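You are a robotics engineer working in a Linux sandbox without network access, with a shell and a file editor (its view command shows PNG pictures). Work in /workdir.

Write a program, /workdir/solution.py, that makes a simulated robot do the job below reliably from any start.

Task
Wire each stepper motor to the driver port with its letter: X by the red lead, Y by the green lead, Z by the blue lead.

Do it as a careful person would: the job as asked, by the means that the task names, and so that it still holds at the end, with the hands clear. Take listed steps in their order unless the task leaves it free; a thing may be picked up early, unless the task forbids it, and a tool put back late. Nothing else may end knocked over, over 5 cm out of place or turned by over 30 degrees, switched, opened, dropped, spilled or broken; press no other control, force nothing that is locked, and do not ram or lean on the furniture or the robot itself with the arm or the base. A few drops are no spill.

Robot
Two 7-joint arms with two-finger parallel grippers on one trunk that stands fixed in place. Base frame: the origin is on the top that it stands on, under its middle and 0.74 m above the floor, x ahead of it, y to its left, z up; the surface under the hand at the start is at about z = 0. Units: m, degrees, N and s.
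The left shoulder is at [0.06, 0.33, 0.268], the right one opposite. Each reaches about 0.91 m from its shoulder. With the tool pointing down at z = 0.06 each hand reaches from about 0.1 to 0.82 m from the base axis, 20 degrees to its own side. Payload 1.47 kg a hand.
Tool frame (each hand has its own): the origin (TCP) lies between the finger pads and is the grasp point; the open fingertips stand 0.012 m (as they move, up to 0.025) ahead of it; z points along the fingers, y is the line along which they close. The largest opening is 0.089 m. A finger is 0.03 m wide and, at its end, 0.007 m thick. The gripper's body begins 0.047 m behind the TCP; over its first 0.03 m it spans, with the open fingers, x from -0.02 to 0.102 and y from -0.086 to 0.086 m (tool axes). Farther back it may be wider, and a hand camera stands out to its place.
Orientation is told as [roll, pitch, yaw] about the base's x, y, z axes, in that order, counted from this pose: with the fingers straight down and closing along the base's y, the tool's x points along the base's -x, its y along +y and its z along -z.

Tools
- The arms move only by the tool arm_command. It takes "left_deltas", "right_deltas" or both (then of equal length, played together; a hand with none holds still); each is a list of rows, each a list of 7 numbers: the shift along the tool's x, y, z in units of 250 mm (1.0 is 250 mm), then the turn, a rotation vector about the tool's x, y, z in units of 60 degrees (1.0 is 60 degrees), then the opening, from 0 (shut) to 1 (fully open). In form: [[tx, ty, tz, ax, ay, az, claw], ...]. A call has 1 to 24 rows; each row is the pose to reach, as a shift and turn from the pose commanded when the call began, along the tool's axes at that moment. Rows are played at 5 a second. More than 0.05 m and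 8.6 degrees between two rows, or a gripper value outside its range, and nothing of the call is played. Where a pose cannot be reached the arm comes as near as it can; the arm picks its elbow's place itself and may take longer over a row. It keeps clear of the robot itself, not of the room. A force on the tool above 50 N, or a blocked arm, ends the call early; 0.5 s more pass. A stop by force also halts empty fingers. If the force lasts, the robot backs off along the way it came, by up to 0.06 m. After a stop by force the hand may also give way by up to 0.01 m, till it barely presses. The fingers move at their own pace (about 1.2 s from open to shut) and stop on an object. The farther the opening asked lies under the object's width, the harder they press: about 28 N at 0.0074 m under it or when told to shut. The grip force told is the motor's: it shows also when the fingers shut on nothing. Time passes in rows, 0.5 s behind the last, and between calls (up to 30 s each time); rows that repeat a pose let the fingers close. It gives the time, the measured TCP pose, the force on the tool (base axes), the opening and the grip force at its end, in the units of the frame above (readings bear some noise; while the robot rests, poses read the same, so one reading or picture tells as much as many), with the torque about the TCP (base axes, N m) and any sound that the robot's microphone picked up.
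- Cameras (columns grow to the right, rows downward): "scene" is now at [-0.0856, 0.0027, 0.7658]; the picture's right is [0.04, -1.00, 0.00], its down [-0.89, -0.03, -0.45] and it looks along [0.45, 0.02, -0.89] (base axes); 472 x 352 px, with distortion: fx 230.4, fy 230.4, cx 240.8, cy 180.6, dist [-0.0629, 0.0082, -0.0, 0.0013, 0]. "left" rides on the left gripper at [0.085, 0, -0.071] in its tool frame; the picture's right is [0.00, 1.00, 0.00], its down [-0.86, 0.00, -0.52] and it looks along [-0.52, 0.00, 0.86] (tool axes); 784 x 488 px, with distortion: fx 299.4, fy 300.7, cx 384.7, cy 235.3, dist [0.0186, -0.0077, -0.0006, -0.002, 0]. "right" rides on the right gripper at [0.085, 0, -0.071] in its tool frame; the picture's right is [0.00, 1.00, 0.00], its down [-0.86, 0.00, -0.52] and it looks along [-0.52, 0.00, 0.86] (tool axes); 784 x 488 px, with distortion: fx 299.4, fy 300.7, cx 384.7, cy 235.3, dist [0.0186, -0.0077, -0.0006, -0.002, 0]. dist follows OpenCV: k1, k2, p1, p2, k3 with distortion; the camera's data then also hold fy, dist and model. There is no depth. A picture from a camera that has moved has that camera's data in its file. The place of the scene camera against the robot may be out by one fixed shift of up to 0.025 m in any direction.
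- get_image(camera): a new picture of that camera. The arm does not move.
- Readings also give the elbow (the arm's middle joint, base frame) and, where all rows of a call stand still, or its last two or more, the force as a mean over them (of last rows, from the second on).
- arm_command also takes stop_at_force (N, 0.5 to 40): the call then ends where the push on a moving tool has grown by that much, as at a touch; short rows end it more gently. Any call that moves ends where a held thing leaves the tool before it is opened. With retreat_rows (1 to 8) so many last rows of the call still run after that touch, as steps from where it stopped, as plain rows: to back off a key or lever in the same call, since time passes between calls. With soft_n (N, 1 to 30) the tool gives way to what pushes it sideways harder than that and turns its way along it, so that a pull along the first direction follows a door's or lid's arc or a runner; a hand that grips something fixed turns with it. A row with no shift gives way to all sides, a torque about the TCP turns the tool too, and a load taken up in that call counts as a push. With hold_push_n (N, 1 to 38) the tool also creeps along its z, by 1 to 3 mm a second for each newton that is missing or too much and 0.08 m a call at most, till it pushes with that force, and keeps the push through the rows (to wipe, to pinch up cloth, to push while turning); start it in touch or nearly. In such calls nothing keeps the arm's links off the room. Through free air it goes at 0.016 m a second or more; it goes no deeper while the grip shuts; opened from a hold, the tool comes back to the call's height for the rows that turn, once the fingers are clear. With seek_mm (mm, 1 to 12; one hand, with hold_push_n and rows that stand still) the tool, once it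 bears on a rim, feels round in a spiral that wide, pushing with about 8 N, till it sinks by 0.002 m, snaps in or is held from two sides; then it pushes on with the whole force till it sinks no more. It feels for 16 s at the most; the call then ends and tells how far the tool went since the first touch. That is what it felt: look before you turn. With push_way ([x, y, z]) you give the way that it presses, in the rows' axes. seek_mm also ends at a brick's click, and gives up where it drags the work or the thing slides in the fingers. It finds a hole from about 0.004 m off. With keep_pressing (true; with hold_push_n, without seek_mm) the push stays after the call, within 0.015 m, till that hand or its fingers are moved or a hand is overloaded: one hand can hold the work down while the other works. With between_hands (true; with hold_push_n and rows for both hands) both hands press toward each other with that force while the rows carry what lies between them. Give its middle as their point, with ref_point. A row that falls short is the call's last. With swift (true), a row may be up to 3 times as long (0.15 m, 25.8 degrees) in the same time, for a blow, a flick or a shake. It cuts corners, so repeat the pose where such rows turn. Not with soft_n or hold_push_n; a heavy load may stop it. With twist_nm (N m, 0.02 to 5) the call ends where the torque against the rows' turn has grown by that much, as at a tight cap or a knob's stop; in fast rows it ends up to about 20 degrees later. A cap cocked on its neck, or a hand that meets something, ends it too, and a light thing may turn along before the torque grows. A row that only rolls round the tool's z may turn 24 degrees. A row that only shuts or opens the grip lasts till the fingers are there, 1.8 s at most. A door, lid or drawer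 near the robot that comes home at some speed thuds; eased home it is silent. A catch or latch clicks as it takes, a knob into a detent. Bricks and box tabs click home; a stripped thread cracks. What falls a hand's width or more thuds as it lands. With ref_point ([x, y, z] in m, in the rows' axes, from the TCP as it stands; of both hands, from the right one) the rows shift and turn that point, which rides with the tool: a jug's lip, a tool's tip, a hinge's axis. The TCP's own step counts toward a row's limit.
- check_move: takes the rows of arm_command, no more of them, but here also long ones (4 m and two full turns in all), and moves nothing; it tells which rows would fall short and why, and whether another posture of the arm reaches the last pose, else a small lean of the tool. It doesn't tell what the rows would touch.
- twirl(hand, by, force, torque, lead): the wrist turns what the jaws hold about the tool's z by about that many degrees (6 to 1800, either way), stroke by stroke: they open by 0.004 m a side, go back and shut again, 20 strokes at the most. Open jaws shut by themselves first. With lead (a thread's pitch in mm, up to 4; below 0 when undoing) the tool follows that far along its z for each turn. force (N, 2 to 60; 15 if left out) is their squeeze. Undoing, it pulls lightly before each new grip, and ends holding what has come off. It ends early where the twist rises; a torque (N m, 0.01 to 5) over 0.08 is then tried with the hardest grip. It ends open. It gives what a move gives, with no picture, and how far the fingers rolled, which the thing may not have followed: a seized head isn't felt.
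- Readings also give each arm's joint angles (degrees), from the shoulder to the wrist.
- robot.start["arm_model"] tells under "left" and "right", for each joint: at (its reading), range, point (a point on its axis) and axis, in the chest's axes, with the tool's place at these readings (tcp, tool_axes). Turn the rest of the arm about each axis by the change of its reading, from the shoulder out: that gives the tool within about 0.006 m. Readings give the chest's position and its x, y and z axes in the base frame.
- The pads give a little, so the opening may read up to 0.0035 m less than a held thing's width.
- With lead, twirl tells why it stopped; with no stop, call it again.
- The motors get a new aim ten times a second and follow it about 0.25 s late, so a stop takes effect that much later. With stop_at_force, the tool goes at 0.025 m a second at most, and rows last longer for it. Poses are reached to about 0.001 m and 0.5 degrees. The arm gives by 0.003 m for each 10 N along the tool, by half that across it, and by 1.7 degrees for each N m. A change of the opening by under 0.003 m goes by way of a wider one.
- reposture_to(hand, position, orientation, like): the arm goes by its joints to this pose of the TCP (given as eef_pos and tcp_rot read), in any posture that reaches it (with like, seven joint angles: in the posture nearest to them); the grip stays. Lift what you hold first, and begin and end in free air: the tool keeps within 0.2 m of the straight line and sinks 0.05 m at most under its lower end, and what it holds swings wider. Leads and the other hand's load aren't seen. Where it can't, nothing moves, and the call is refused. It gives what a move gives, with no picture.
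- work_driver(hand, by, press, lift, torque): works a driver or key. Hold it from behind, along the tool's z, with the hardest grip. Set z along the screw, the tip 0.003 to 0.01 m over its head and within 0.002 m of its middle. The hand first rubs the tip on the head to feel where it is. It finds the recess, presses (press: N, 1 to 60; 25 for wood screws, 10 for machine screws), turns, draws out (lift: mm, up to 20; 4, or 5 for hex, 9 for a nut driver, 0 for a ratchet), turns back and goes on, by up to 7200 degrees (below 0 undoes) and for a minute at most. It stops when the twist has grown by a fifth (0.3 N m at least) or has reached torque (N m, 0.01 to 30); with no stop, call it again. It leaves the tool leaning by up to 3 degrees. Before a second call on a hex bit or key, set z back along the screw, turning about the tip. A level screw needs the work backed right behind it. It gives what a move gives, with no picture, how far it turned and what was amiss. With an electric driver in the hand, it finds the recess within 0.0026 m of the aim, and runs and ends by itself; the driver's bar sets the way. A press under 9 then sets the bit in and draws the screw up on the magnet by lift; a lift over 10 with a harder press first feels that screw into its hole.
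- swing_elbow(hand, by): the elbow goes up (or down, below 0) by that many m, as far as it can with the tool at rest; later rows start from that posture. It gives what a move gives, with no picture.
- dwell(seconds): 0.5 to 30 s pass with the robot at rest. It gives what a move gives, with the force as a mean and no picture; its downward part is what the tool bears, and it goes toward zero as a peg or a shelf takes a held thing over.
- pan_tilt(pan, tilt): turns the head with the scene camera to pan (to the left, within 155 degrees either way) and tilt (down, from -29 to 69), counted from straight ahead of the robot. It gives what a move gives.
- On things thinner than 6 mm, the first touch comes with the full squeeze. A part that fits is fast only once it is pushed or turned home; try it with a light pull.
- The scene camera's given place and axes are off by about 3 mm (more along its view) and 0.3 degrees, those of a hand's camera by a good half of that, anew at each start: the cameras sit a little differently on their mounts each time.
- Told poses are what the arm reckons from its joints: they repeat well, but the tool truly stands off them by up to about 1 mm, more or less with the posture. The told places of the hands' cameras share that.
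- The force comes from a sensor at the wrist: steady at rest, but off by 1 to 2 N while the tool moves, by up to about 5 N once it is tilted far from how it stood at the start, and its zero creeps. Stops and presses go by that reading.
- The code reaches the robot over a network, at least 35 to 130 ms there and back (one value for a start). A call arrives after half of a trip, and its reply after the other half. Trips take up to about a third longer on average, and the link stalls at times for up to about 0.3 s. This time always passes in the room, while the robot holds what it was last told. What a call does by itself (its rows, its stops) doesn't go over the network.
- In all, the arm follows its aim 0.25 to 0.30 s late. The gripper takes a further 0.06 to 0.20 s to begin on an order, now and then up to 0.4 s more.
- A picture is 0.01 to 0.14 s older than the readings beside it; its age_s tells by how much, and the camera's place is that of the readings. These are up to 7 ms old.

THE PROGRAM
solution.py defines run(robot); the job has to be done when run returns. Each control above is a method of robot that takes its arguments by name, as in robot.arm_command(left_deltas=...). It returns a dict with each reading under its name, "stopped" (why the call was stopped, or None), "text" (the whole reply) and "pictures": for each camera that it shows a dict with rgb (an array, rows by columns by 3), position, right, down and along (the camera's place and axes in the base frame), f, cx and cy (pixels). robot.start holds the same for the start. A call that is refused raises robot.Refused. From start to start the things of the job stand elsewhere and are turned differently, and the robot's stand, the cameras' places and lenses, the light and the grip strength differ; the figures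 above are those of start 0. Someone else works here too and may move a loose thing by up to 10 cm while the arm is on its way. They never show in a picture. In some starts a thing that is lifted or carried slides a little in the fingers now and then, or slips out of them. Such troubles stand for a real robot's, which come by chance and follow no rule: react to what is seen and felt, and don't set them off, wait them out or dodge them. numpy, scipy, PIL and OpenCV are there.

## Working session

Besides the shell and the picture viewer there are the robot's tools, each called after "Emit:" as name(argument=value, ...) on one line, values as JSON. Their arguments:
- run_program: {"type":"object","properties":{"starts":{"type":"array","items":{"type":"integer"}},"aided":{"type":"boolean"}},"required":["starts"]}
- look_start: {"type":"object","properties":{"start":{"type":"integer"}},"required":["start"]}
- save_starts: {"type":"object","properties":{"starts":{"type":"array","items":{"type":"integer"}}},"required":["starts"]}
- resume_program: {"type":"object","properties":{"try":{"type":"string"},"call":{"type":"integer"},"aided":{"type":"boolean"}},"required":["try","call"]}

Start 0 reads:
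t: 0.0
left_eef_pos: [0.4147, 0.2056, 0.3555]
left_tcp_rot: [0.0, 0.0, 0.0]
left_ft_force: [0.0, 0.0, 0.0]
left_moment: [0.0, 0.0, 0.0]
left_finger_gap: 0.0888
left_grip_force: 0.1
left_joint angles: [92.9, -39.3, -50.6, 113.8, -29.3, 93.2, -132.2]
left_elbow: [0.109, 0.4871, 0.5158]
right_eef_pos: [0.3804, -0.0918, 0.3096]
right_tcp_rot: [0.0, 0.0, 0.0]
right_ft_force: [0.0, 0.0, 0.0]
right_moment: [0.0, 0.0, 0.0]
right_finger_gap: 0.0888
right_grip_force: 0.1
right_joint angles: [48.2, -15.7, -10.1, 119.5, -2.8, 76.0, -140.9]
right_elbow: [0.0471, -0.358, 0.5641]
chest position: [-0.0002, -0.0, 0.268]
chest axes: [[1.0, -0.0002, 0.0], [0.0002, 1.0, 0.0], [0.0, 0.0, 1.0]]
head pan, tilt: [2.1, 63.0]
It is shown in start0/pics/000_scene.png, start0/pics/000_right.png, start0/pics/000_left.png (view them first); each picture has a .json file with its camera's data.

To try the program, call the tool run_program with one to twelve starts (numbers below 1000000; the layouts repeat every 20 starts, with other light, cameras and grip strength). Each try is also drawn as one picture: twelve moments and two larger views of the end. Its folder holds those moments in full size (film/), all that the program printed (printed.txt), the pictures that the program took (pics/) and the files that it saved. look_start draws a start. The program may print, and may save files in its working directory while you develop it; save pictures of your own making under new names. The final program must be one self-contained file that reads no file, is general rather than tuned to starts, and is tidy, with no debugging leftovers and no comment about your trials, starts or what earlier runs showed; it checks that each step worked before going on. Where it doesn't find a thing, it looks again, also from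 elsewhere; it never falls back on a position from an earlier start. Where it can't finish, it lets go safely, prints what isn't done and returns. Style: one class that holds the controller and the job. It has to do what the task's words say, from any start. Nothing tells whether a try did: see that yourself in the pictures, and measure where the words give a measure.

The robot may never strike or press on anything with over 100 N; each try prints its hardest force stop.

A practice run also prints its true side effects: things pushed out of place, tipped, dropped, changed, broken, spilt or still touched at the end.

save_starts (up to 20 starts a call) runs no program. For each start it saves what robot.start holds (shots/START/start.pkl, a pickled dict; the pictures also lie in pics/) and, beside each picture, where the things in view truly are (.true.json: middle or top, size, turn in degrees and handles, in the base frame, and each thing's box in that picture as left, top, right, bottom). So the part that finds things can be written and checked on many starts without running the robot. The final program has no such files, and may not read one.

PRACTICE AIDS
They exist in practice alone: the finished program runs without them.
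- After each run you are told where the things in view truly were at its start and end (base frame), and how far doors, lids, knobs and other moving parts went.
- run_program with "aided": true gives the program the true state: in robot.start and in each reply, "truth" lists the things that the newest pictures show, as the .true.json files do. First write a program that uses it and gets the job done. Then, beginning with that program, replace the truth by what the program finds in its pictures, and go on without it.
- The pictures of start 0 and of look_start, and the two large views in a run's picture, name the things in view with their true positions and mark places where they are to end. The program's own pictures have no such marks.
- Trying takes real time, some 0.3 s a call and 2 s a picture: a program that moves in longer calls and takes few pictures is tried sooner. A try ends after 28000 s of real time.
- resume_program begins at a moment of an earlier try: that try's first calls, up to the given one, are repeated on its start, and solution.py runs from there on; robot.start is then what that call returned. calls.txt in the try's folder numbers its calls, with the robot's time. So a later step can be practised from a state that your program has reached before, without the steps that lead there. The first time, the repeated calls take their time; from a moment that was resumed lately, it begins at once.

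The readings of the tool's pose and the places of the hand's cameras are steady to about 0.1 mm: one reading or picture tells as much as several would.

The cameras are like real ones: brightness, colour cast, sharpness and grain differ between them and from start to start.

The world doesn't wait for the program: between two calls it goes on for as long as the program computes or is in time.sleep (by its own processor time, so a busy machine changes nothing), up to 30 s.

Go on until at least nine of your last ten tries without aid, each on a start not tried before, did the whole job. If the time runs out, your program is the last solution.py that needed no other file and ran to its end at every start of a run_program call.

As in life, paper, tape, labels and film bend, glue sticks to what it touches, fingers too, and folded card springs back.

```bash
cd /workdir; ls -laR . | head -50; cat start0/pics/*.json; nproc; python3 -V
```

```text
.:
total 16
drwxr-xr-x  4 agent agent 4096 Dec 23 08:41 .
drwxr-xr-x 22 root  root  4096 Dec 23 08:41 ..
drwxr-xr-x  2 agent agent 4096 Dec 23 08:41 pics
drwxr-xr-x  3 agent agent 4096 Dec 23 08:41 start0

./pics:
total 8
drwxr-xr-x 2 agent agent 4096 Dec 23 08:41 .
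drwxr-xr-x 4 agent agent 4096 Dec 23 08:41 ..

./start0:
total 12
drwxr-xr-x 3 agent agent 4096 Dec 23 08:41 .
drwxr-xr-x 4 agent agent 4096 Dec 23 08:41 ..
drwxr-xr-x 2 agent agent 4096 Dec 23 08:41 pics

./start0/pics:
total 1352
drwxr-xr-x 2 agent agent   4096 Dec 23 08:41 .
drwxr-xr-x 3 agent agent   4096 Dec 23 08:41 ..
-rw-r--r-- 1 agent agent    262 Jan  1  1970 000_left.json
-rw-r--r-- 1 agent agent 499875 Jan  1  1970 000_left.png
-rw-r--r-- 1 agent agent    275 Jan  1  1970 000_right.json
-rw-r--r-- 1 agent agent 584995 Jan  1  1970 000_right.png
-rw-r--r-- 1 agent agent    275 Jan  1  1970 000_scene.json
-rw-r--r-- 1 agent agent 274085 Jan  1  1970 000_scene.png
{"position": [0.3285, 0.2042, 0.4262], "right": [0.0, 1.0, -0.0], "down": [0.8561, 0.0, 0.5168], "along": [0.5168, -0.0, -0.8561], "f": 299.4, "cx": 384.7, "cy": 235.3, "fy": 300.7, "dist": [0.0186, -0.0077, -0.0006, -0.002, 0], "model": "radial", "age_s": 0.05}{"position": [0.2966, -0.0918, 0.38], "right": [-0.0005, 1.0, -0.0006], "down": [0.8558, 0.0008, 0.5172], "along": [0.5172, -0.0003, -0.8558], "f": 299.4, "cx": 384.7, "cy": 235.3, "fy": 300.7, "dist": [0.0186, -0.0077, -0.0006, -0.002, 0], "model": "radial", "age_s": 0.039}{"position": [-0.0856, 0.0027, 0.7658], "right": [0.0358, -0.9994, 0.0], "down": [-0.8907, -0.0319, -0.4534], "along": [0.4531, 0.0162, -0.8913], "f": 230.4, "cx": 240.8, "cy": 180.6, "fy": 230.4, "dist": [-0.0629, 0.0082, -0.0, 0.0013, 0], "model": "radial", "age_s": 0.027}2
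Python 3.13.15
```

View /workdir/start0/pics/000_scene.png

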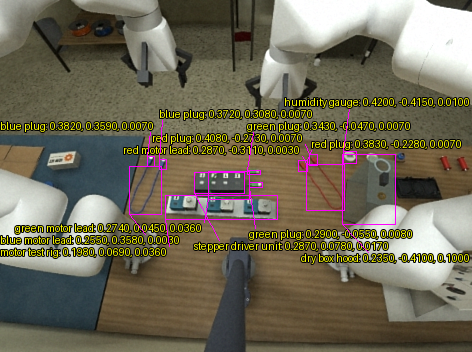

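View /workdir/start0/pics/000_right.png

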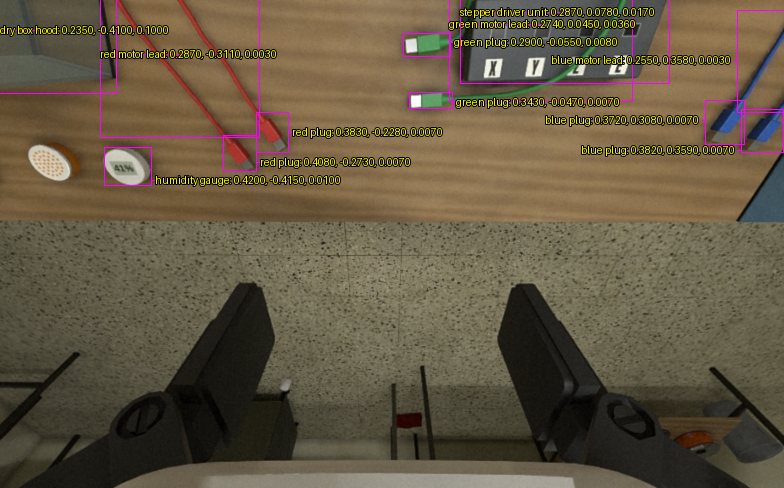

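View /workdir/start0/pics/000_left.png

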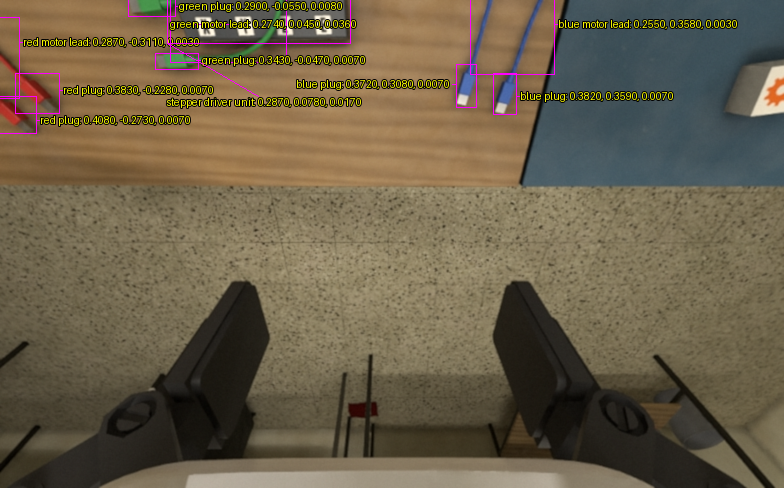

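Emit:
save_starts(starts=[0,1,2,3,4,5,6,7,8,9,10,11,12,13,14,15,16,17,18,19])

```text
shots/0: start.pkl, pics/000_scene.true.json, pics/000_right.true.json, pics/000_left.true.json
shots/1: start.pkl, pics/000_scene.true.json, pics/000_right.true.json, pics/000_left.true.json
shots/2: start.pkl, pics/000_scene.true.json, pics/000_right.true.json, pics/000_left.true.json
shots/3: start.pkl, pics/000_scene.true.json, pics/000_right.true.json, pics/000_left.true.json
shots/4: start.pkl, pics/000_scene.true.json, pics/000_right.true.json, pics/000_left.true.json
shots/5: start.pkl, pics/000_scene.true.json, pics/000_right.true.json, pics/000_left.true.json
shots/6: start.pkl, pics/000_scene.true.json, pics/000_right.true.json, pics/000_left.true.json
shots/7: start.pkl, pics/000_scene.true.json, pics/000_right.true.json, pics/000_left.true.json
shots/8: start.pkl, pics/000_scene.true.json, pics/000_right.true.json, pics/000_left.true.json
shots/9: start.pkl, pics/000_scene.true.json, pics/000_right.true.json, pics/000_left.true.json
shots/10: start.pkl, pics/000_scene.true.json, pics/000_right.true.json, pics/000_left.true.json
shots/11: start.pkl, pics/000_scene.true.json, pics/000_right.true.json, pics/000_left.true.json
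shots/12: start.pkl, pics/000_scene.true.json, pics/000_right.true.json, pics/000_left.true.json
shots/13: start.pkl, pics/000_scene.true.json, pics/000_right.true.json, pics/000_left.true.json
shots/14: start.pkl, pics/000_scene.true.json, pics/000_right.true.json, pics/000_left.true.json
shots/15: start.pkl, pics/000_scene.true.json, pics/000_right.true.json, pics/000_left.true.json
shots/16: start.pkl, pics/000_scene.true.json, pics/000_right.true.json, pics/000_left.true.json
shots/17: start.pkl, pics/000_scene.true.json, pics/000_right.true.json, pics/000_left.true.json
shots/18: start.pkl, pics/000_scene.true.json, pics/000_right.true.json, pics/000_left.true.json
shots/19: start.pkl, pics/000_scene.true.json, pics/000_right.true.json, pics/000_left.true.json
```

Emit:
look_start(start=1)

```text
t: 0.0
left_eef_pos: [0.4236, 0.185, 0.2853]
left_tcp_rot: [0.1, 0.1, 0.0]
left_ft_force: [0.0, 0.0, 0.0]
left_moment: [0.0, 0.0, 0.0]
left_finger_gap: 0.0887
left_grip_force: 0.0
left_joint angles: [72.7, -24.0, -43.1, 124.0, -16.8, 74.8, -143.3]
left_elbow: [0.0689, 0.4211, 0.5512]
right_eef_pos: [0.447, -0.1203, 0.2863]
right_tcp_rot: [0.0, 0.0, 0.0]
right_ft_force: [0.0, 0.0, 0.0]
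right_moment: [0.0, 0.0, 0.0]
right_finger_gap: 0.0887
right_grip_force: 0.0
right_joint angles: [44.2, -7.6, -14.8, 115.3, -2.1, 72.1, -149.9]
right_elbow: [0.0771, -0.3322, 0.5651]
chest position: [-0.0, 0.0, 0.268]
chest axes: [[1.0, -0.0002, 0.0], [0.0002, 1.0, 0.0], [0.0, 0.0, 1.0]]
head pan, tilt: [4.8, 61.6]
pictures: runs/002_start1/pics/000_scene.png, runs/002_start1/pics/000_right.png, runs/002_start1/pics/000_left.png
```

```bash
cd /workdir; ls shots/0 shots/0/pics runs/*; cat shots/0/pics/000_scene.true.json; echo; python3 -c "
import pickle
d=pickle.load(open('shots/0/start.pkl','rb'))
for k,v in d.items():
    if k=='pictures':
        for c,p in v.items(): print(c,{a:(b if a!='rgb' else b.shape) for a,b in p.items()})
    else: print(k,repr(v))
"; pip list 2>/dev/null
```

```text
runs/002_start1:
pics

shots/0:
pics
start.pkl

shots/0/pics:
000_left.json
000_left.png
000_left.true.json
000_right.json
000_right.png
000_right.true.json
000_scene.json
000_scene.png
000_scene.true.json
{"time_s": 0.0, "things": [{"name": "red motor lead", "centre": [0.287, -0.311, 0.003], "corners": [[0.385, -0.286, 0.007], [0.36, -0.24, 0.007], [0.208, -0.327, 0.002], [0.228, -0.363, 0.002]], "top_z": 0.007, "box": [306, 164, 344, 210]}, {"name": "red plug", "centre": [0.383, -0.228, 0.007], "size": [0.015, 0.013, 0.037], "yaw": -61.0, "tilt": 90, "foot_top_z": [0.0, 0.013], "box": [298, 160, 307, 171]}, {"name": "red plug", "centre": [0.408, -0.273, 0.007], "size": [0.015, 0.013, 0.037], "yaw": -61.0, "tilt": 90, "foot_top_z": [0.0, 0.013], "box": [309, 154, 317, 165]}, {"name": "green motor lead", "centre": [0.274, 0.045, 0.036], "corners": [[0.341, -0.02, 0.007], [0.303, 0.096, 0.043], [0.221, 0.094, 0.056], [0.236, -0.006, 0.036]], "top_z": 0.056, "box": [208, 171, 249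, 199]}, {"name": "green plug", "centre": [0.343, -0.047, 0.007], "size": [0.015, 0.013, 0.037], "yaw": -176.0, "tilt": 90, "foot_top_z": [0.0, 0.014], "box": [247, 170, 260, 174]}, {"name": "green plug", "centre": [0.29, -0.055, 0.008], "size": [0.015, 0.013, 0.037], "yaw": -173.0, "tilt": 90, "foot_top_z": [0.0, 0.016], "box": [249, 182, 262, 187]}, {"name": "blue motor lead", "centre": [0.255, 0.358, 0.003], "corners": [[0.356, 0.364, 0.007], [0.181, 0.391, 0.002], [0.171, 0.353, 0.002], [0.346, 0.313, 0.007]], "top_z": 0.007, "box": [129, 166, 161, 214]}, {"name": "blue plug", "centre": [0.382, 0.359, 0.007], "size": [0.015, 0.013, 0.037], "yaw": -101.0, "tilt": 90, "foot_top_z": [0.0, 0.013], "box": [147, 156, 154, 166]}, {"name": "blue plug", "centre": [0.372, 0.308, 0.007], "size": [0.015, 0.013, 0.037], "yaw": -101.0, "tilt": 90, "foot_top_z": [0.0, 0.013], "box": [159, 159, 166, 169]}, {"name": "stepper driver unit", "centre": [0.287, 0.078, 0.017], "size": [0.176, 0.068, 0.034], "yaw": 91.0, "tilt": 0, "foot_top_z": [0.0, 0.034], "box": [194, 172, 244, 193]}, {"name": "motor test rig", "centre": [0.198, 0.069, 0.036], "size": [0.38, 0.064, 0.072], "yaw": 89.0, "tilt": 0, "foot_top_z": [0.0, 0.072], "box": [165, 195, 277, 219]}, {"name": "dry box hood", "centre": [0.235, -0.41, 0.1], "size": [0.161, 0.077, 0.2], "yaw": 165.0, "tilt": 0, "foot_top_z": [0.0, 0.2], "box": [342, 154, 395, 224]}, {"name": "humidity gauge", "centre": [0.42, -0.415, 0.01], "size": [0.045, 0.045, 0.019], "yaw": 90.0, "tilt": 0, "foot_top_z": [0.0, 0.019], "box": [343, 151, 356, 163]}]}
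stopped None
text 't: 0.0\nleft_eef_pos: [0.4147, 0.2056, 0.3555]\nleft_tcp_rot: [0.0, 0.0, 0.0]\nleft_ft_force: [0.0, 0.0, 0.0]\nleft_moment: [0.0, 0.0, 0.0]\nleft_finger_gap: 0.0888\nleft_grip_force: 0.1\nleft_joint angles: [92.9, -39.3, -50.6, 113.8, -29.3, 93.2, -132.2]\nleft_elbow: [0.109, 0.4871, 0.5158]\nright_eef_pos: [0.3804, -0.0918, 0.3096]\nright_tcp_rot: [0.0, 0.0, 0.0]\nright_ft_force: [0.0, 0.0, 0.0]\nright_moment: [0.0, 0.0, 0.0]\nright_finger_gap: 0.0888\nright_grip_force: 0.1\nright_joint angles: [48.2, -15.7, -10.1, 119.5, -2.8, 76.0, -140.9]\nright_elbow: [0.0471, -0.358, 0.5641]\nchest position: [-0.0002, -0.0, 0.268]\nchest axes: [[1.0, -0.0002, 0.0], [0.0002, 1.0, 0.0], [0.0, 0.0, 1.0]]\nhead pan, tilt: [2.1, 63.0]'
t 0.0
left_eef_pos [0.4147, 0.2056, 0.3555]
left_tcp_rot [0.0, 0.0, 0.0]
left_ft_force [0.0, 0.0, 0.0]
left_moment [0.0, 0.0, 0.0]
left_finger_gap 0.0888
left_grip_force 0.1
left_joint angles [92.9, -39.3, -50.6, 113.8, -29.3, 93.2, -132.2]
left_elbow [0.109, 0.4871, 0.5158]
right_eef_pos [0.3804, -0.0918, 0.3096]
right_tcp_rot [0.0, 0.0, 0.0]
right_ft_force [0.0, 0.0, 0.0]
right_moment [0.0, 0.0, 0.0]
right_finger_gap 0.0888
right_grip_force 0.1
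right_joint angles [48.2, -15.7, -10.1, 119.5, -2.8, 76.0, -140.9]
right_elbow [0.0471, -0.358, 0.5641]
chest position [-0.0002, -0.0, 0.268]
chest axes [[1.0, -0.0002, 0.0], [0.0002, 1.0, 0.0], [0.0, 0.0, 1.0]]
head pan, tilt [2.1, 63.0]
scene {'position': array([-0.0856,  0.0027,  0.7658]), 'right': array([ 0.0358, -0.9994,  0.    ]), 'down': array([-0.8907, -0.0319, -0.4534]), 'along': array([ 0.4531,  0.0162, -0.8913]), 'f': 230.4, 'cx': 240.8, 'cy': 180.6, 'fy': 230.4, 'dist': array([-0.0629,  0.0082, -0.    ,  0.0013,  0.    ]), 'model': 'radial', 'age_s': 0.027, 'rgb': (352, 472, 3)}
right {'position': array([ 0.2966, -0.0918,  0.38  ]), 'right': array([-5.e-04,  1.e+00, -6.e-04]), 'down': array([8.558e-01, 8.000e-04, 5.172e-01]), 'along': array([ 5.172e-01, -3.000e-04, -8.558e-01]), 'f': 299.4, 'cx': 384.7, 'cy': 235.3, 'fy': 300.7, 'dist': array([ 0.0186, -0.0077, -0.0006, -0.002 ,  0.    ]), 'model': 'radial', 'age_s': 0.039, 'rgb': (488, 784, 3)}
left {'position': array([0.3285, 0.2042, 0.4262]), 'right': array([ 0.,  1., -0.]), 'down': array([0.8561, 0.    , 0.5168]), 'along': array([ 0.5168, -0.    , -0.8561]), 'f': 299.4, 'cx': 384.7, 'cy': 235.3, 'fy': 300.7, 'dist': array([ 0.0186, -0.0077, -0.0006, -0.002 ,  0.    ]), 'model': 'radial', 'age_s': 0.05, 'rgb': (488, 784, 3)}
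arm_model {'left': {'at': [92.91, -39.26, -50.57, 113.83, -29.3, 93.16, -132.15], 'range': [[-175.0, 175.0], [-116.0, 118.0], [-175.0, 175.0], [-3.0, 181.0], [-175.0, 175.0], [-95.0, 178.0], [-175.0, 175.0]], 'point': [[0.06, 0.33, 0.0], [0.06, 0.33, 0.0], [0.0694, 0.5152, 0.2269], [0.1086, 0.4874, 0.248], [0.3637, 0.262, 0.3343], [0.3637, 0.262, 0.3343], [0.4147, 0.2056, 0.2373]], 'axis': [[0.0, 0.0, -1.0], [0.9987, -0.0507, 0.0], [-0.0321, -0.6321, -0.7742], [0.6646, 0.5651, -0.4889], [-0.6699, 0.7404, -0.0549], [0.7415, 0.6709, -0.0002], [0.0003, 0.0, 1.0]], 'slides': [False, False, False, False, False, False, False], 'tcp': [0.4146, 0.2056, 0.0875], 'tool_axes': [[-1.0, 0.0002, 0.0003], [0.0002, 1.0, 0.0], [-0.0003, 0.0, -1.0]]}, 'right': {'at': [48.17, -15.75, -10.07, 119.51, -2.82, 76.03, -140.87], 'range': [[-175.0, 175.0], [-116.0, 118.0], [-175.0, 175.0], [-3.0, 181.0], [-175.0, 175.0], [-95.0, 178.0], [-175.0, 175.0]], 'point': [[0.06, -0.33, 0.0], [0.06, -0.33, 0.0], [0.007, -0.3893, 0.282], [0.047, -0.3583, 0.2961], [0.3216, -0.1396, 0.2884], [0.3216, -0.1396, 0.2884], [0.3805, -0.0916, 0.1914]], 'axis': [[0.0, 0.0, 1.0], [-0.7451, 0.6669, 0.0], [-0.181, -0.2022, 0.9625], [-0.6215, 0.782, 0.0474], [0.7525, 0.6127, -0.2416], [-0.6315, 0.7754, -0.0003], [0.0, -0.0003, -1.0]], 'slides': [False, False, False, False, False, False, False], 'tcp': [0.3805, -0.0917, 0.0416], 'tool_axes': [[-1.0, -0.0004, 0.0], [-0.0004, 1.0, -0.0003], [0.0, -0.0003, -1.0]]}}
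```

View /workdir/runs/002_start1/pics/000_scene.png

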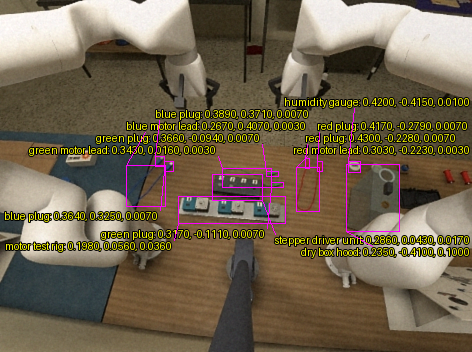

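```bash
cd /workdir; mkdir -p dev view; cat > dev/mont.py <<'E'
import pickle,numpy as np,cv2
ims=[]
for s in range(20):
    d=pickle.load(open(f'shots/{s}/start.pkl','rb'))
    im=d['pictures']['scene']['rgb'][125:255,90:400]
    im=cv2.resize(im,None,fx=3,fy=3,interpolation=cv2.INTER_CUBIC)
    im=np.ascontiguousarray(im[:,:,::-1]); cv2.putText(im,str(s),(5,25),0,1,(0,255,255),2)
    ims.append(im)
for k in range(0,20,6):
    part=ims[k:k+6]
    while len(part)<6: part.append(ims[0]*0)
    cv2.imwrite(f'view/m{k//6}.png',np.vstack([np.hstack(part[i:i+2]) for i in range(0,6,2)]))
E
python3 dev/mont.py; python3 - <<'E'
import json
for s in range(20):
    d=json.load(open(f'/workdir/shots/{s}/pics/000_scene.true.json'))
    print('--',s)
    for t in d['things']:
        if 'lead' in t['name']: print('   ',t['name'],t['corners'])
        else: print('   ',t['name'],t['centre'],t.get('yaw'),t.get('tilt'), t.get('size') if 'plug' not in t['name'] else '')
E
```

```text
-- 0
    red motor lead [[0.385, -0.286, 0.007], [0.36, -0.24, 0.007], [0.208, -0.327, 0.002], [0.228, -0.363, 0.002]]
    red plug [0.383, -0.228, 0.007] -61.0 90 
    red plug [0.408, -0.273, 0.007] -61.0 90 
    green motor lead [[0.341, -0.02, 0.007], [0.303, 0.096, 0.043], [0.221, 0.094, 0.056], [0.236, -0.006, 0.036]]
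    green plug [0.343, -0.047, 0.007] -176.0 90 
    green plug [0.29, -0.055, 0.008] -173.0 90 
    blue motor lead [[0.356, 0.364, 0.007], [0.181, 0.391, 0.002], [0.171, 0.353, 0.002], [0.346, 0.313, 0.007]]
    blue plug [0.382, 0.359, 0.007] -101.0 90 
    blue plug [0.372, 0.308, 0.007] -101.0 90 
    stepper driver unit [0.287, 0.078, 0.017] 91.0 0 [0.176, 0.068, 0.034]
    motor test rig [0.198, 0.069, 0.036] 89.0 0 [0.38, 0.064, 0.072]
    dry box hood [0.235, -0.41, 0.1] 165.0 0 [0.161, 0.077, 0.2]
    humidity gauge [0.42, -0.415, 0.01] 90.0 0 [0.045, 0.045, 0.019]
-- 1
    red motor lead [[0.404, -0.222, 0.007], [0.234, -0.181, 0.002], [0.224, -0.221, 0.002], [0.391, -0.273, 0.007]]
    red plug [0.43, -0.228, 0.007] -104.0 90 
    red plug [0.417, -0.279, 0.007] -104.0 90 
    green motor lead [[0.367, 0.098, 0.002], [0.333, 0.099, 0.002], [0.308, -0.086, 0.007], [0.357, -0.069, 0.007]]
    green plug [0.366, -0.094, 0.007] -160.0 90 
    green plug [0.317, -0.111, 0.007] -160.0 90 
    blue motor lead [[0.365, 0.384, 0.007], [0.206, 0.461, 0.002], [0.185, 0.427, 0.002], [0.341, 0.338, 0.007]]
    blue plug [0.389, 0.371, 0.007] -118.0 90 
    blue plug [0.364, 0.325, 0.007] -118.0 90 
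    stepper driver unit [0.286, 0.043, 0.017] 87.0 0 [0.176, 0.068, 0.034]
    motor test rig [0.198, 0.056, 0.036] 90.0 0 [0.38, 0.064, 0.072]
    dry box hood [0.235, -0.41, 0.1] 165.0 0 [0.161, 0.077, 0.2]
    humidity gauge [0.42, -0.415, 0.01] 90.0 0 [0.045, 0.045, 0.019]
-- 2
    red motor lead [[0.282, -0.184, 0.007], [0.126, -0.106, 0.002], [0.107, -0.142, 0.002], [0.259, -0.23, 0.007]]
    red plug [0.306, -0.196, 0.007] -117.0 90 
    red plug [0.282, -0.242, 0.007] -117.0 90 
    green motor lead [[0.428, 0.273, 0.002], [0.392, 0.276, 0.002], [0.367, 0.098, 0.007], [0.419, 0.091, 0.007]]
    green plug [0.416, 0.065, 0.007] 174.0 90 
    green plug [0.364, 0.071, 0.007] 174.0 90 
    blue motor lead [[0.412, 0.311, 0.007], [0.246, 0.375, 0.002], [0.226, 0.342, 0.002], [0.38, 0.251, 0.007]]
    blue plug [0.437, 0.302, 0.007] -110.0 90 
    blue plug [0.404, 0.239, 0.007] -118.0 89 
    stepper driver unit [0.297, 0.077, 0.017] 93.0 0 [0.176, 0.068, 0.034]
    motor test rig [0.195, 0.076, 0.036] 87.0 0 [0.38, 0.064, 0.072]
    dry box hood [0.235, -0.41, 0.1] 165.0 0 [0.161, 0.077, 0.2]
    humidity gauge [0.42, -0.415, 0.01] 90.0 0 [0.045, 0.045, 0.019]
-- 3
    red motor lead [[0.342, -0.141, 0.007], [0.358, -0.092, 0.007], [0.175, -0.134, 0.002], [0.183, -0.166, 0.002]]
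    red plug [0.383, -0.1, 0.007] -108.0 90 
    red plug [0.367, -0.149, 0.007] -108.0 90 
    green motor lead [[0.448, 0.004, 0.007], [0.392, 0.173, 0.002], [0.353, 0.163, 0.002], [0.398, -0.011, 0.007]]
    green plug [0.456, -0.021, 0.007] -164.0 90 
    green plug [0.406, -0.036, 0.007] -164.0 90 
    blue motor lead [[0.431, 0.326, 0.007], [0.272, 0.402, 0.002], [0.251, 0.369, 0.002], [0.407, 0.28, 0.007]]
    blue plug [0.455, 0.313, 0.007] -118.0 90 
    blue plug [0.43, 0.267, 0.007] -118.0 90 
    stepper driver unit [0.297, 0.081, 0.017] 93.0 0 [0.176, 0.068, 0.034]
    motor test rig [0.194, 0.076, 0.036] 87.0 0 [0.38, 0.064, 0.072]
    dry box hood [0.235, -0.41, 0.1] 165.0 0 [0.161, 0.077, 0.2]
-- 4
    red motor lead [[0.304, -0.187, 0.007], [0.138, -0.118, 0.002], [0.122, -0.155, 0.002], [0.274, -0.229, 0.007]]
    red plug [0.326, -0.203, 0.007] -126.0 90 
    red plug [0.295, -0.245, 0.007] -126.0 90 
    green motor lead [[0.444, 0.016, 0.007], [0.372, 0.183, 0.002], [0.34, 0.169, 0.002], [0.395, -0.002, 0.007]]
    green plug [0.453, -0.009, 0.007] -160.0 90 
    green plug [0.404, -0.027, 0.007] -160.0 90 
    blue motor lead [[0.35, 0.287, 0.007], [0.193, 0.314, 0.002], [0.189, 0.276, 0.002], [0.373, 0.24, 0.007]]
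    blue plug [0.374, 0.298, 0.007] -64.0 90 
    blue plug [0.397, 0.251, 0.007] -64.0 90 
    stepper driver unit [0.29, 0.065, 0.017] 90.0 0 [0.176, 0.068, 0.034]
    motor test rig [0.189, 0.073, 0.036] 85.0 0 [0.38, 0.064, 0.072]
    humidity gauge [0.42, -0.415, 0.01] 90.0 0 [0.045, 0.045, 0.019]
    dry box hood [0.235, -0.41, 0.1] 165.0 0 [0.161, 0.077, 0.2]
-- 5
    red motor lead [[0.338, -0.214, 0.007], [0.326, -0.163, 0.007], [0.157, -0.205, 0.002], [0.166, -0.245, 0.002]]
    red plug [0.352, -0.157, 0.007] -77.0 90 
    red plug [0.364, -0.207, 0.007] -77.0 90 
    green motor lead [[0.427, -0.052, 0.007], [0.385, 0.112, 0.002], [0.351, 0.107, 0.002], [0.383, -0.08, 0.007]]
    green plug [0.441, -0.074, 0.007] -147.0 90 
    green plug [0.398, -0.102, 0.007] -147.0 90 
    blue motor lead [[0.374, 0.204, 0.007], [0.204, 0.297, 0.002], [0.196, 0.266, 0.002], [0.359, 0.196, 0.006]]
    blue plug [0.369, 0.262, 0.007] -58.0 90 
    blue plug [0.397, 0.218, 0.007] -58.0 90 
    dry box hood [0.235, -0.41, 0.1] 165.0 0 [0.161, 0.077, 0.2]
    humidity gauge [0.42, -0.415, 0.01] 90.0 0 [0.045, 0.045, 0.019]
    stepper driver unit [0.304, 0.057, 0.017] 84.0 0 [0.176, 0.068, 0.034]
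    motor test rig [0.205, 0.054, 0.036] 91.0 0 [0.38, 0.064, 0.072]
    desiccant pod [0.415, -0.505, 0.009] 90.0 0 [0.044, 0.044, 0.018]
-- 6
    red motor lead [[0.277, -0.181, 0.007], [0.102, -0.179, 0.002], [0.101, -0.22, 0.002], [0.276, -0.233, 0.007]]
    red plug [0.303, -0.182, 0.007] -91.0 90 
    red plug [0.302, -0.234, 0.007] -91.0 90 
    green motor lead [[0.508, 0.129, 0.002], [0.475, 0.142, 0.002], [0.394, -0.019, 0.007], [0.441, -0.041, 0.007]]
    green plug [0.43, -0.065, 0.007] 155.0 90 
    green plug [0.383, -0.043, 0.007] 155.0 90 
    blue motor lead [[0.386, 0.265, 0.007], [0.22, 0.303, 0.002], [0.211, 0.266, 0.002], [0.388, 0.213, 0.007]]
    blue plug [0.413, 0.266, 0.007] -88.0 90 
    blue plug [0.415, 0.214, 0.007] -88.0 90 
    stepper driver unit [0.296, 0.065, 0.017] 89.0 0 [0.176, 0.068, 0.034]
    dry box hood [0.235, -0.41, 0.1] 165.0 0 [0.161, 0.077, 0.2]
    motor test rig [0.193, 0.065, 0.036] 85.0 0 [0.38, 0.064, 0.072]
    humidity gauge [0.42, -0.415, 0.01] 90.0 0 [0.045, 0.045, 0.019]
-- 7
    red motor lead [[0.399, -0.136, 0.007], [0.219, -0.132, 0.002], [0.216, -0.168, 0.002], [0.389, -0.187, 0.007]]
    red plug [0.425, -0.142, 0.007] -102.0 90 
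    red plug [0.415, -0.193, 0.007] -102.0 90 
    green motor lead [[0.416, -0.017, 0.007], [0.389, 0.149, 0.002], [0.355, 0.145, 0.002], [0.372, -0.044, 0.007]]
    green plug [0.43, -0.039, 0.007] -148.0 90 
    green plug [0.386, -0.067, 0.007] -148.0 90 
    blue motor lead [[0.396, 0.282, 0.007], [0.376, 0.33, 0.007], [0.207, 0.304, 0.002], [0.212, 0.265, 0.002]]
    blue plug [0.4, 0.341, 0.007] -67.0 90 
    blue plug [0.42, 0.293, 0.007] -67.0 90 
    stepper driver unit [0.307, 0.076, 0.017] 85.0 0 [0.176, 0.068, 0.034]
    dry box hood [0.235, -0.41, 0.1] 165.0 0 [0.161, 0.077, 0.2]
    motor test rig [0.199, 0.068, 0.036] 90.0 0 [0.38, 0.064, 0.072]
    humidity gauge [0.42, -0.415, 0.01] 90.0 0 [0.045, 0.045, 0.019]
-- 8
    red motor lead [[0.357, -0.167, 0.007], [0.329, -0.123, 0.007], [0.183, -0.22, 0.002], [0.206, -0.255, 0.002]]
    red plug [0.351, -0.109, 0.007] -57.0 90 
    red plug [0.379, -0.152, 0.007] -57.0 90 
    green motor lead [[0.542, 0.273, 0.0], [0.509, 0.286, 0.002], [0.428, 0.125, 0.007], [0.475, 0.103, 0.007]]
    green plug [0.464, 0.079, 0.007] 155.0 90 
    green plug [0.417, 0.101, 0.007] 155.0 90 
    blue motor lead [[0.386, 0.261, 0.007], [0.389, 0.313, 0.007], [0.211, 0.315, 0.002], [0.207, 0.276, 0.002]]
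    blue plug [0.415, 0.312, 0.007] -93.0 90 
    blue plug [0.412, 0.26, 0.007] -93.0 90 
    stepper driver unit [0.29, 0.065, 0.017] 90.0 0 [0.176, 0.068, 0.034]
    motor test rig [0.198, 0.047, 0.036] 88.0 0 [0.38, 0.064, 0.072]
    dry box hood [0.235, -0.41, 0.1] 165.0 0 [0.161, 0.077, 0.2]
-- 9
    red motor lead [[0.285, -0.232, 0.007], [0.113, -0.197, 0.002], [0.105, -0.237, 0.002], [0.274, -0.283, 0.007]]
    red plug [0.311, -0.238, 0.007] -102.0 90 
    red plug [0.3, -0.289, 0.007] -102.0 90 
    green motor lead [[0.529, 0.164, 0.002], [0.495, 0.176, 0.003], [0.422, 0.012, 0.007], [0.47, -0.008, 0.007]]
    green plug [0.46, -0.033, 0.007] 158.0 90 
    green plug [0.412, -0.013, 0.007] 158.0 90 
    blue motor lead [[0.433, 0.263, 0.007], [0.413, 0.311, 0.007], [0.252, 0.235, 0.002], [0.265, 0.199, 0.002]]
    blue plug [0.437, 0.321, 0.007] -67.0 90 
    blue plug [0.457, 0.273, 0.007] -67.0 90 
    stepper driver unit [0.29, 0.064, 0.017] 87.0 0 [0.176, 0.068, 0.034]
    dry box hood [0.235, -0.41, 0.1] 165.0 0 [0.161, 0.077, 0.2]
    motor test rig [0.183, 0.066, 0.036] 93.0 0 [0.38, 0.064, 0.072]
    humidity gauge [0.42, -0.415, 0.01] 90.0 0 [0.045, 0.045, 0.019]
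    desiccant pod [0.415, -0.505, 0.009] 90.0 0 [0.044, 0.044, 0.018]
-- 10
    red motor lead [[0.402, -0.184, 0.007], [0.242, -0.114, 0.002], [0.225, -0.151, 0.002], [0.381, -0.232, 0.007]]
    red plug [0.426, -0.195, 0.007] -114.0 90 
    red plug [0.405, -0.243, 0.007] -114.0 90 
    green motor lead [[0.45, 0.103, 0.007], [0.369, 0.262, 0.002], [0.332, 0.246, 0.002], [0.403, 0.081, 0.007]]
    green plug [0.461, 0.079, 0.007] -155.0 90 
    green plug [0.414, 0.057, 0.007] -155.0 90 
    blue motor lead [[0.365, 0.282, 0.007], [0.338, 0.326, 0.007], [0.176, 0.316, 0.002], [0.177, 0.278, 0.002]]
    blue plug [0.36, 0.34, 0.007] -58.0 90 
    blue plug [0.388, 0.296, 0.007] -58.0 90 
    stepper driver unit [0.293, 0.084, 0.017] 95.0 0 [0.176, 0.068, 0.034]
    motor test rig [0.196, 0.077, 0.036] 89.0 0 [0.38, 0.064, 0.072]
    dry box hood [0.235, -0.41, 0.1] 165.0 0 [0.161, 0.077, 0.2]
-- 11
    red motor lead [[0.427, -0.18, 0.007], [0.413, -0.13, 0.007], [0.245, -0.176, 0.002], [0.255, -0.216, 0.002]]
    red plug [0.439, -0.123, 0.007] -75.0 90 
    red plug [0.452, -0.174, 0.007] -75.0 90 
    green motor lead [[0.442, -0.008, 0.007], [0.426, 0.169, 0.002], [0.386, 0.169, 0.002], [0.39, -0.011, 0.007]]
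    green plug [0.444, -0.035, 0.007] -177.0 90 
    green plug [0.392, -0.038, 0.007] -177.0 90 
    blue motor lead [[0.341, 0.25, 0.007], [0.201, 0.324, 0.002], [0.186, 0.296, 0.002], [0.35, 0.198, 0.007]]
    blue plug [0.367, 0.254, 0.007] -80.0 90 
    blue plug [0.376, 0.203, 0.007] -80.0 90 
    stepper driver unit [0.306, 0.082, 0.017] 96.0 0 [0.176, 0.068, 0.034]
    dry box hood [0.235, -0.41, 0.1] 165.0 0 [0.161, 0.077, 0.2]
    motor test rig [0.207, 0.073, 0.036] 90.0 0 [0.38, 0.064, 0.072]
    humidity gauge [0.42, -0.415, 0.01] 90.0 0 [0.045, 0.045, 0.019]
-- 12
    red motor lead [[0.323, -0.214, 0.007], [0.318, -0.163, 0.007], [0.144, -0.182, 0.002], [0.148, -0.223, 0.002]]
    red plug [0.344, -0.16, 0.007] -84.0 90 
    red plug [0.349, -0.212, 0.007] -84.0 90 
    green motor lead [[0.485, 0.175, 0.002], [0.39, 0.233, 0.002], [0.356, 0.159, 0.002], [0.443, 0.078, 0.007]]
    green plug [0.444, 0.051, 0.007] -177.0 90 
    green plug [0.392, 0.049, 0.007] -177.0 90 
    blue motor lead [[0.431, 0.288, 0.007], [0.264, 0.349, 0.002], [0.247, 0.314, 0.002], [0.411, 0.24, 0.007]]
    blue plug [0.456, 0.278, 0.007] -112.0 90 
    blue plug [0.436, 0.23, 0.007] -113.0 90 
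    stepper driver unit [0.304, 0.053, 0.017] 93.0 0 [0.176, 0.068, 0.034]
    dry box hood [0.235, -0.41, 0.1] 165.0 0 [0.161, 0.077, 0.2]
    humidity gauge [0.42, -0.415, 0.01] 90.0 0 [0.045, 0.045, 0.019]
    motor test rig [0.199, 0.048, 0.036] 92.0 0 [0.38, 0.064, 0.072]
    desiccant pod [0.415, -0.505, 0.009] 90.0 0 [0.044, 0.044, 0.018]
-- 13
    red motor lead [[0.3, -0.204, 0.007], [0.293, -0.152, 0.007], [0.12, -0.177, 0.002], [0.126, -0.218, 0.002]]
    red plug [0.32, -0.148, 0.007] -82.0 90 
    red plug [0.327, -0.2, 0.007] -82.0 90 
    green motor lead [[0.45, 0.163, 0.002], [0.411, 0.172, 0.002], [0.371, -0.003, 0.007], [0.422, -0.013, 0.007]]
    green plug [0.417, -0.039, 0.007] 169.0 90 
    green plug [0.366, -0.029, 0.007] 169.0 90 
    blue motor lead [[0.428, 0.27, 0.007], [0.258, 0.321, 0.002], [0.243, 0.285, 0.002], [0.411, 0.22, 0.007]]
    blue plug [0.453, 0.261, 0.007] -109.0 90 
    blue plug [0.436, 0.212, 0.007] -109.0 90 
    stepper driver unit [0.292, 0.078, 0.017] 87.0 0 [0.176, 0.068, 0.034]
    humidity gauge [0.42, -0.415, 0.01] 90.0 0 [0.045, 0.045, 0.019]
    dry box hood [0.235, -0.41, 0.1] 165.0 0 [0.161, 0.077, 0.2]
    motor test rig [0.196, 0.069, 0.036] 92.0 0 [0.38, 0.064, 0.072]
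-- 14
    red motor lead [[0.373, -0.277, 0.007], [0.342, -0.236, 0.007], [0.196, -0.331, 0.002], [0.216, -0.363, 0.002]]
    red plug [0.363, -0.22, 0.007] -53.0 90 
    red plug [0.394, -0.261, 0.007] -53.0 90 
    green motor lead [[0.383, 0.112, 0.002], [0.355, 0.117, 0.003], [0.317, -0.068, 0.007], [0.361, -0.041, 0.007]]
    green plug [0.375, -0.064, 0.007] -149.0 90 
    green plug [0.33, -0.091, 0.007] -149.0 90 
    blue motor lead [[0.39, 0.289, 0.007], [0.226, 0.295, 0.002], [0.221, 0.258, 0.002], [0.409, 0.241, 0.007]]
    blue plug [0.415, 0.299, 0.007] -69.0 90 
    blue plug [0.433, 0.25, 0.007] -69.0 90 
    stepper driver unit [0.302, 0.053, 0.017] 88.0 0 [0.176, 0.068, 0.034]
    dry box hood [0.235, -0.41, 0.1] 165.0 0 [0.161, 0.077, 0.2]
    motor test rig [0.205, 0.055, 0.036] 89.0 0 [0.38, 0.064, 0.072]
    humidity gauge [0.42, -0.415, 0.01] 90.0 0 [0.045, 0.045, 0.019]
-- 15
    red motor lead [[0.331, -0.158, 0.007], [0.152, -0.137, 0.002], [0.148, -0.176, 0.002], [0.315, -0.208, 0.007]]
    red plug [0.356, -0.166, 0.007] -107.0 90 
    red plug [0.341, -0.216, 0.007] -107.0 90 
    green motor lead [[0.435, 0.06, 0.002], [0.409, 0.081, 0.002], [0.296, -0.063, 0.007], [0.346, -0.077, 0.007]]
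    green plug [0.339, -0.102, 0.007] 165.0 90 
    green plug [0.289, -0.089, 0.007] 165.0 90 
    blue motor lead [[0.376, 0.267, 0.007], [0.358, 0.316, 0.007], [0.189, 0.298, 0.002], [0.191, 0.26, 0.002]]
    blue plug [0.383, 0.325, 0.007] -70.0 90 
    blue plug [0.401, 0.276, 0.007] -70.0 90 
    stepper driver unit [0.307, 0.051, 0.017] 83.0 0 [0.176, 0.068, 0.034]
    dry box hood [0.235, -0.41, 0.1] 165.0 0 [0.161, 0.077, 0.2]
    motor test rig [0.202, 0.061, 0.036] 91.0 0 [0.38, 0.064, 0.072]
    humidity gauge [0.42, -0.415, 0.01] 90.0 0 [0.045, 0.045, 0.019]
    desiccant pod [0.415, -0.505, 0.009] 90.0 0 [0.044, 0.044, 0.018]
-- 16
    red motor lead [[0.377, -0.218, 0.007], [0.226, -0.129, 0.002], [0.205, -0.165, 0.002], [0.35, -0.262, 0.007]]
    red plug [0.399, -0.231, 0.007] -121.0 90 
    red plug [0.373, -0.276, 0.007] -121.0 90 
    green motor lead [[0.515, 0.041, 0.002], [0.484, 0.065, 0.002], [0.376, -0.078, 0.007], [0.418, -0.108, 0.007]]
    green plug [0.403, -0.13, 0.007] 145.0 90 
    green plug [0.36, -0.1, 0.007] 145.0 90 
    blue motor lead [[0.36, 0.284, 0.007], [0.344, 0.333, 0.007], [0.175, 0.302, 0.002], [0.176, 0.263, 0.002]]
    blue plug [0.369, 0.341, 0.007] -72.0 90 
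    blue plug [0.385, 0.292, 0.007] -72.0 90 
    stepper driver unit [0.285, 0.058, 0.017] 90.0 0 [0.176, 0.068, 0.034]
    dry box hood [0.235, -0.41, 0.1] 165.0 0 [0.161, 0.077, 0.2]
    humidity gauge [0.42, -0.415, 0.01] 90.0 0 [0.045, 0.045, 0.019]
    motor test rig [0.19, 0.065, 0.036] 90.0 0 [0.38, 0.064, 0.072]
    desiccant pod [0.415, -0.505, 0.009] 90.0 0 [0.044, 0.044, 0.018]
-- 17
    red motor lead [[0.326, -0.159, 0.007], [0.321, -0.108, 0.007], [0.147, -0.126, 0.002], [0.151, -0.167, 0.002]]
    red plug [0.347, -0.105, 0.007] -84.0 90 
    red plug [0.352, -0.157, 0.007] -85.0 90 
    green motor lead [[0.427, 0.048, 0.007], [0.349, 0.207, 0.002], [0.317, 0.192, 0.002], [0.384, 0.02, 0.007]]
    green plug [0.442, 0.026, 0.007] -146.0 90 
    green plug [0.399, -0.003, 0.007] -146.0 90 
    blue motor lead [[0.4, 0.243, 0.007], [0.22, 0.316, 0.002], [0.217, 0.279, 0.002], [0.395, 0.24, 0.007]]
    blue plug [0.396, 0.301, 0.007] -59.0 90 
    blue plug [0.423, 0.256, 0.007] -59.0 90 
    stepper driver unit [0.29, 0.065, 0.017] 90.0 0 [0.176, 0.068, 0.034]
    motor test rig [0.191, 0.078, 0.036] 85.0 0 [0.38, 0.064, 0.072]
    dry box hood [0.235, -0.41, 0.1] 165.0 0 [0.161, 0.077, 0.2]
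    humidity gauge [0.42, -0.415, 0.01] 90.0 0 [0.045, 0.045, 0.019]
-- 18
    red motor lead [[0.392, -0.161, 0.007], [0.37, -0.114, 0.007], [0.213, -0.19, 0.002], [0.23, -0.228, 0.002]]
    red plug [0.394, -0.102, 0.007] -64.0 90 
    red plug [0.416, -0.149, 0.007] -64.0 90 
    green motor lead [[0.416, 0.064, 0.007], [0.336, 0.228, 0.002], [0.304, 0.212, 0.002], [0.368, 0.044, 0.007]]
    green plug [0.426, 0.04, 0.007] -157.0 90 
    green plug [0.378, 0.02, 0.007] -157.0 90 
    blue motor lead [[0.353, 0.278, 0.007], [0.183, 0.287, 0.002], [0.18, 0.249, 0.002], [0.364, 0.228, 0.007]]
    blue plug [0.378, 0.284, 0.007] -77.0 90 
    blue plug [0.39, 0.234, 0.007] -77.0 90 
    stepper driver unit [0.287, 0.045, 0.017] 87.0 0 [0.176, 0.068, 0.034]
    dry box hood [0.235, -0.41, 0.1] 165.0 0 [0.161, 0.077, 0.2]
    motor test rig [0.192, 0.048, 0.036] 93.0 0 [0.38, 0.064, 0.072]
    humidity gauge [0.42, -0.415, 0.01] 90.0 0 [0.045, 0.045, 0.019]
-- 19
    red motor lead [[0.429, -0.196, 0.007], [0.412, -0.147, 0.007], [0.247, -0.206, 0.002], [0.261, -0.245, 0.002]]
    red plug [0.437, -0.138, 0.007] -71.0 90 
    red plug [0.454, -0.187, 0.007] -71.0 90 
    green motor lead [[0.376, 0.133, 0.002], [0.342, 0.137, 0.002], [0.324, -0.052, 0.007], [0.374, -0.037, 0.007]]
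    green plug [0.382, -0.062, 0.007] -163.0 90 
    green plug [0.332, -0.077, 0.007] -163.0 90 
    blue motor lead [[0.416, 0.315, 0.007], [0.402, 0.365, 0.007], [0.233, 0.31, 0.002], [0.241, 0.272, 0.002]]
    blue plug [0.427, 0.372, 0.007] -74.0 90 
    blue plug [0.441, 0.322, 0.007] -74.0 90 
    stepper driver unit [0.287, 0.05, 0.017] 84.0 0 [0.176, 0.068, 0.034]
    dry box hood [0.235, -0.41, 0.1] 165.0 0 [0.161, 0.077, 0.2]
    motor test rig [0.19, 0.065, 0.036] 90.0 0 [0.38, 0.064, 0.072]
    humidity gauge [0.42, -0.415, 0.01] 90.0 0 [0.045, 0.045, 0.019]
```

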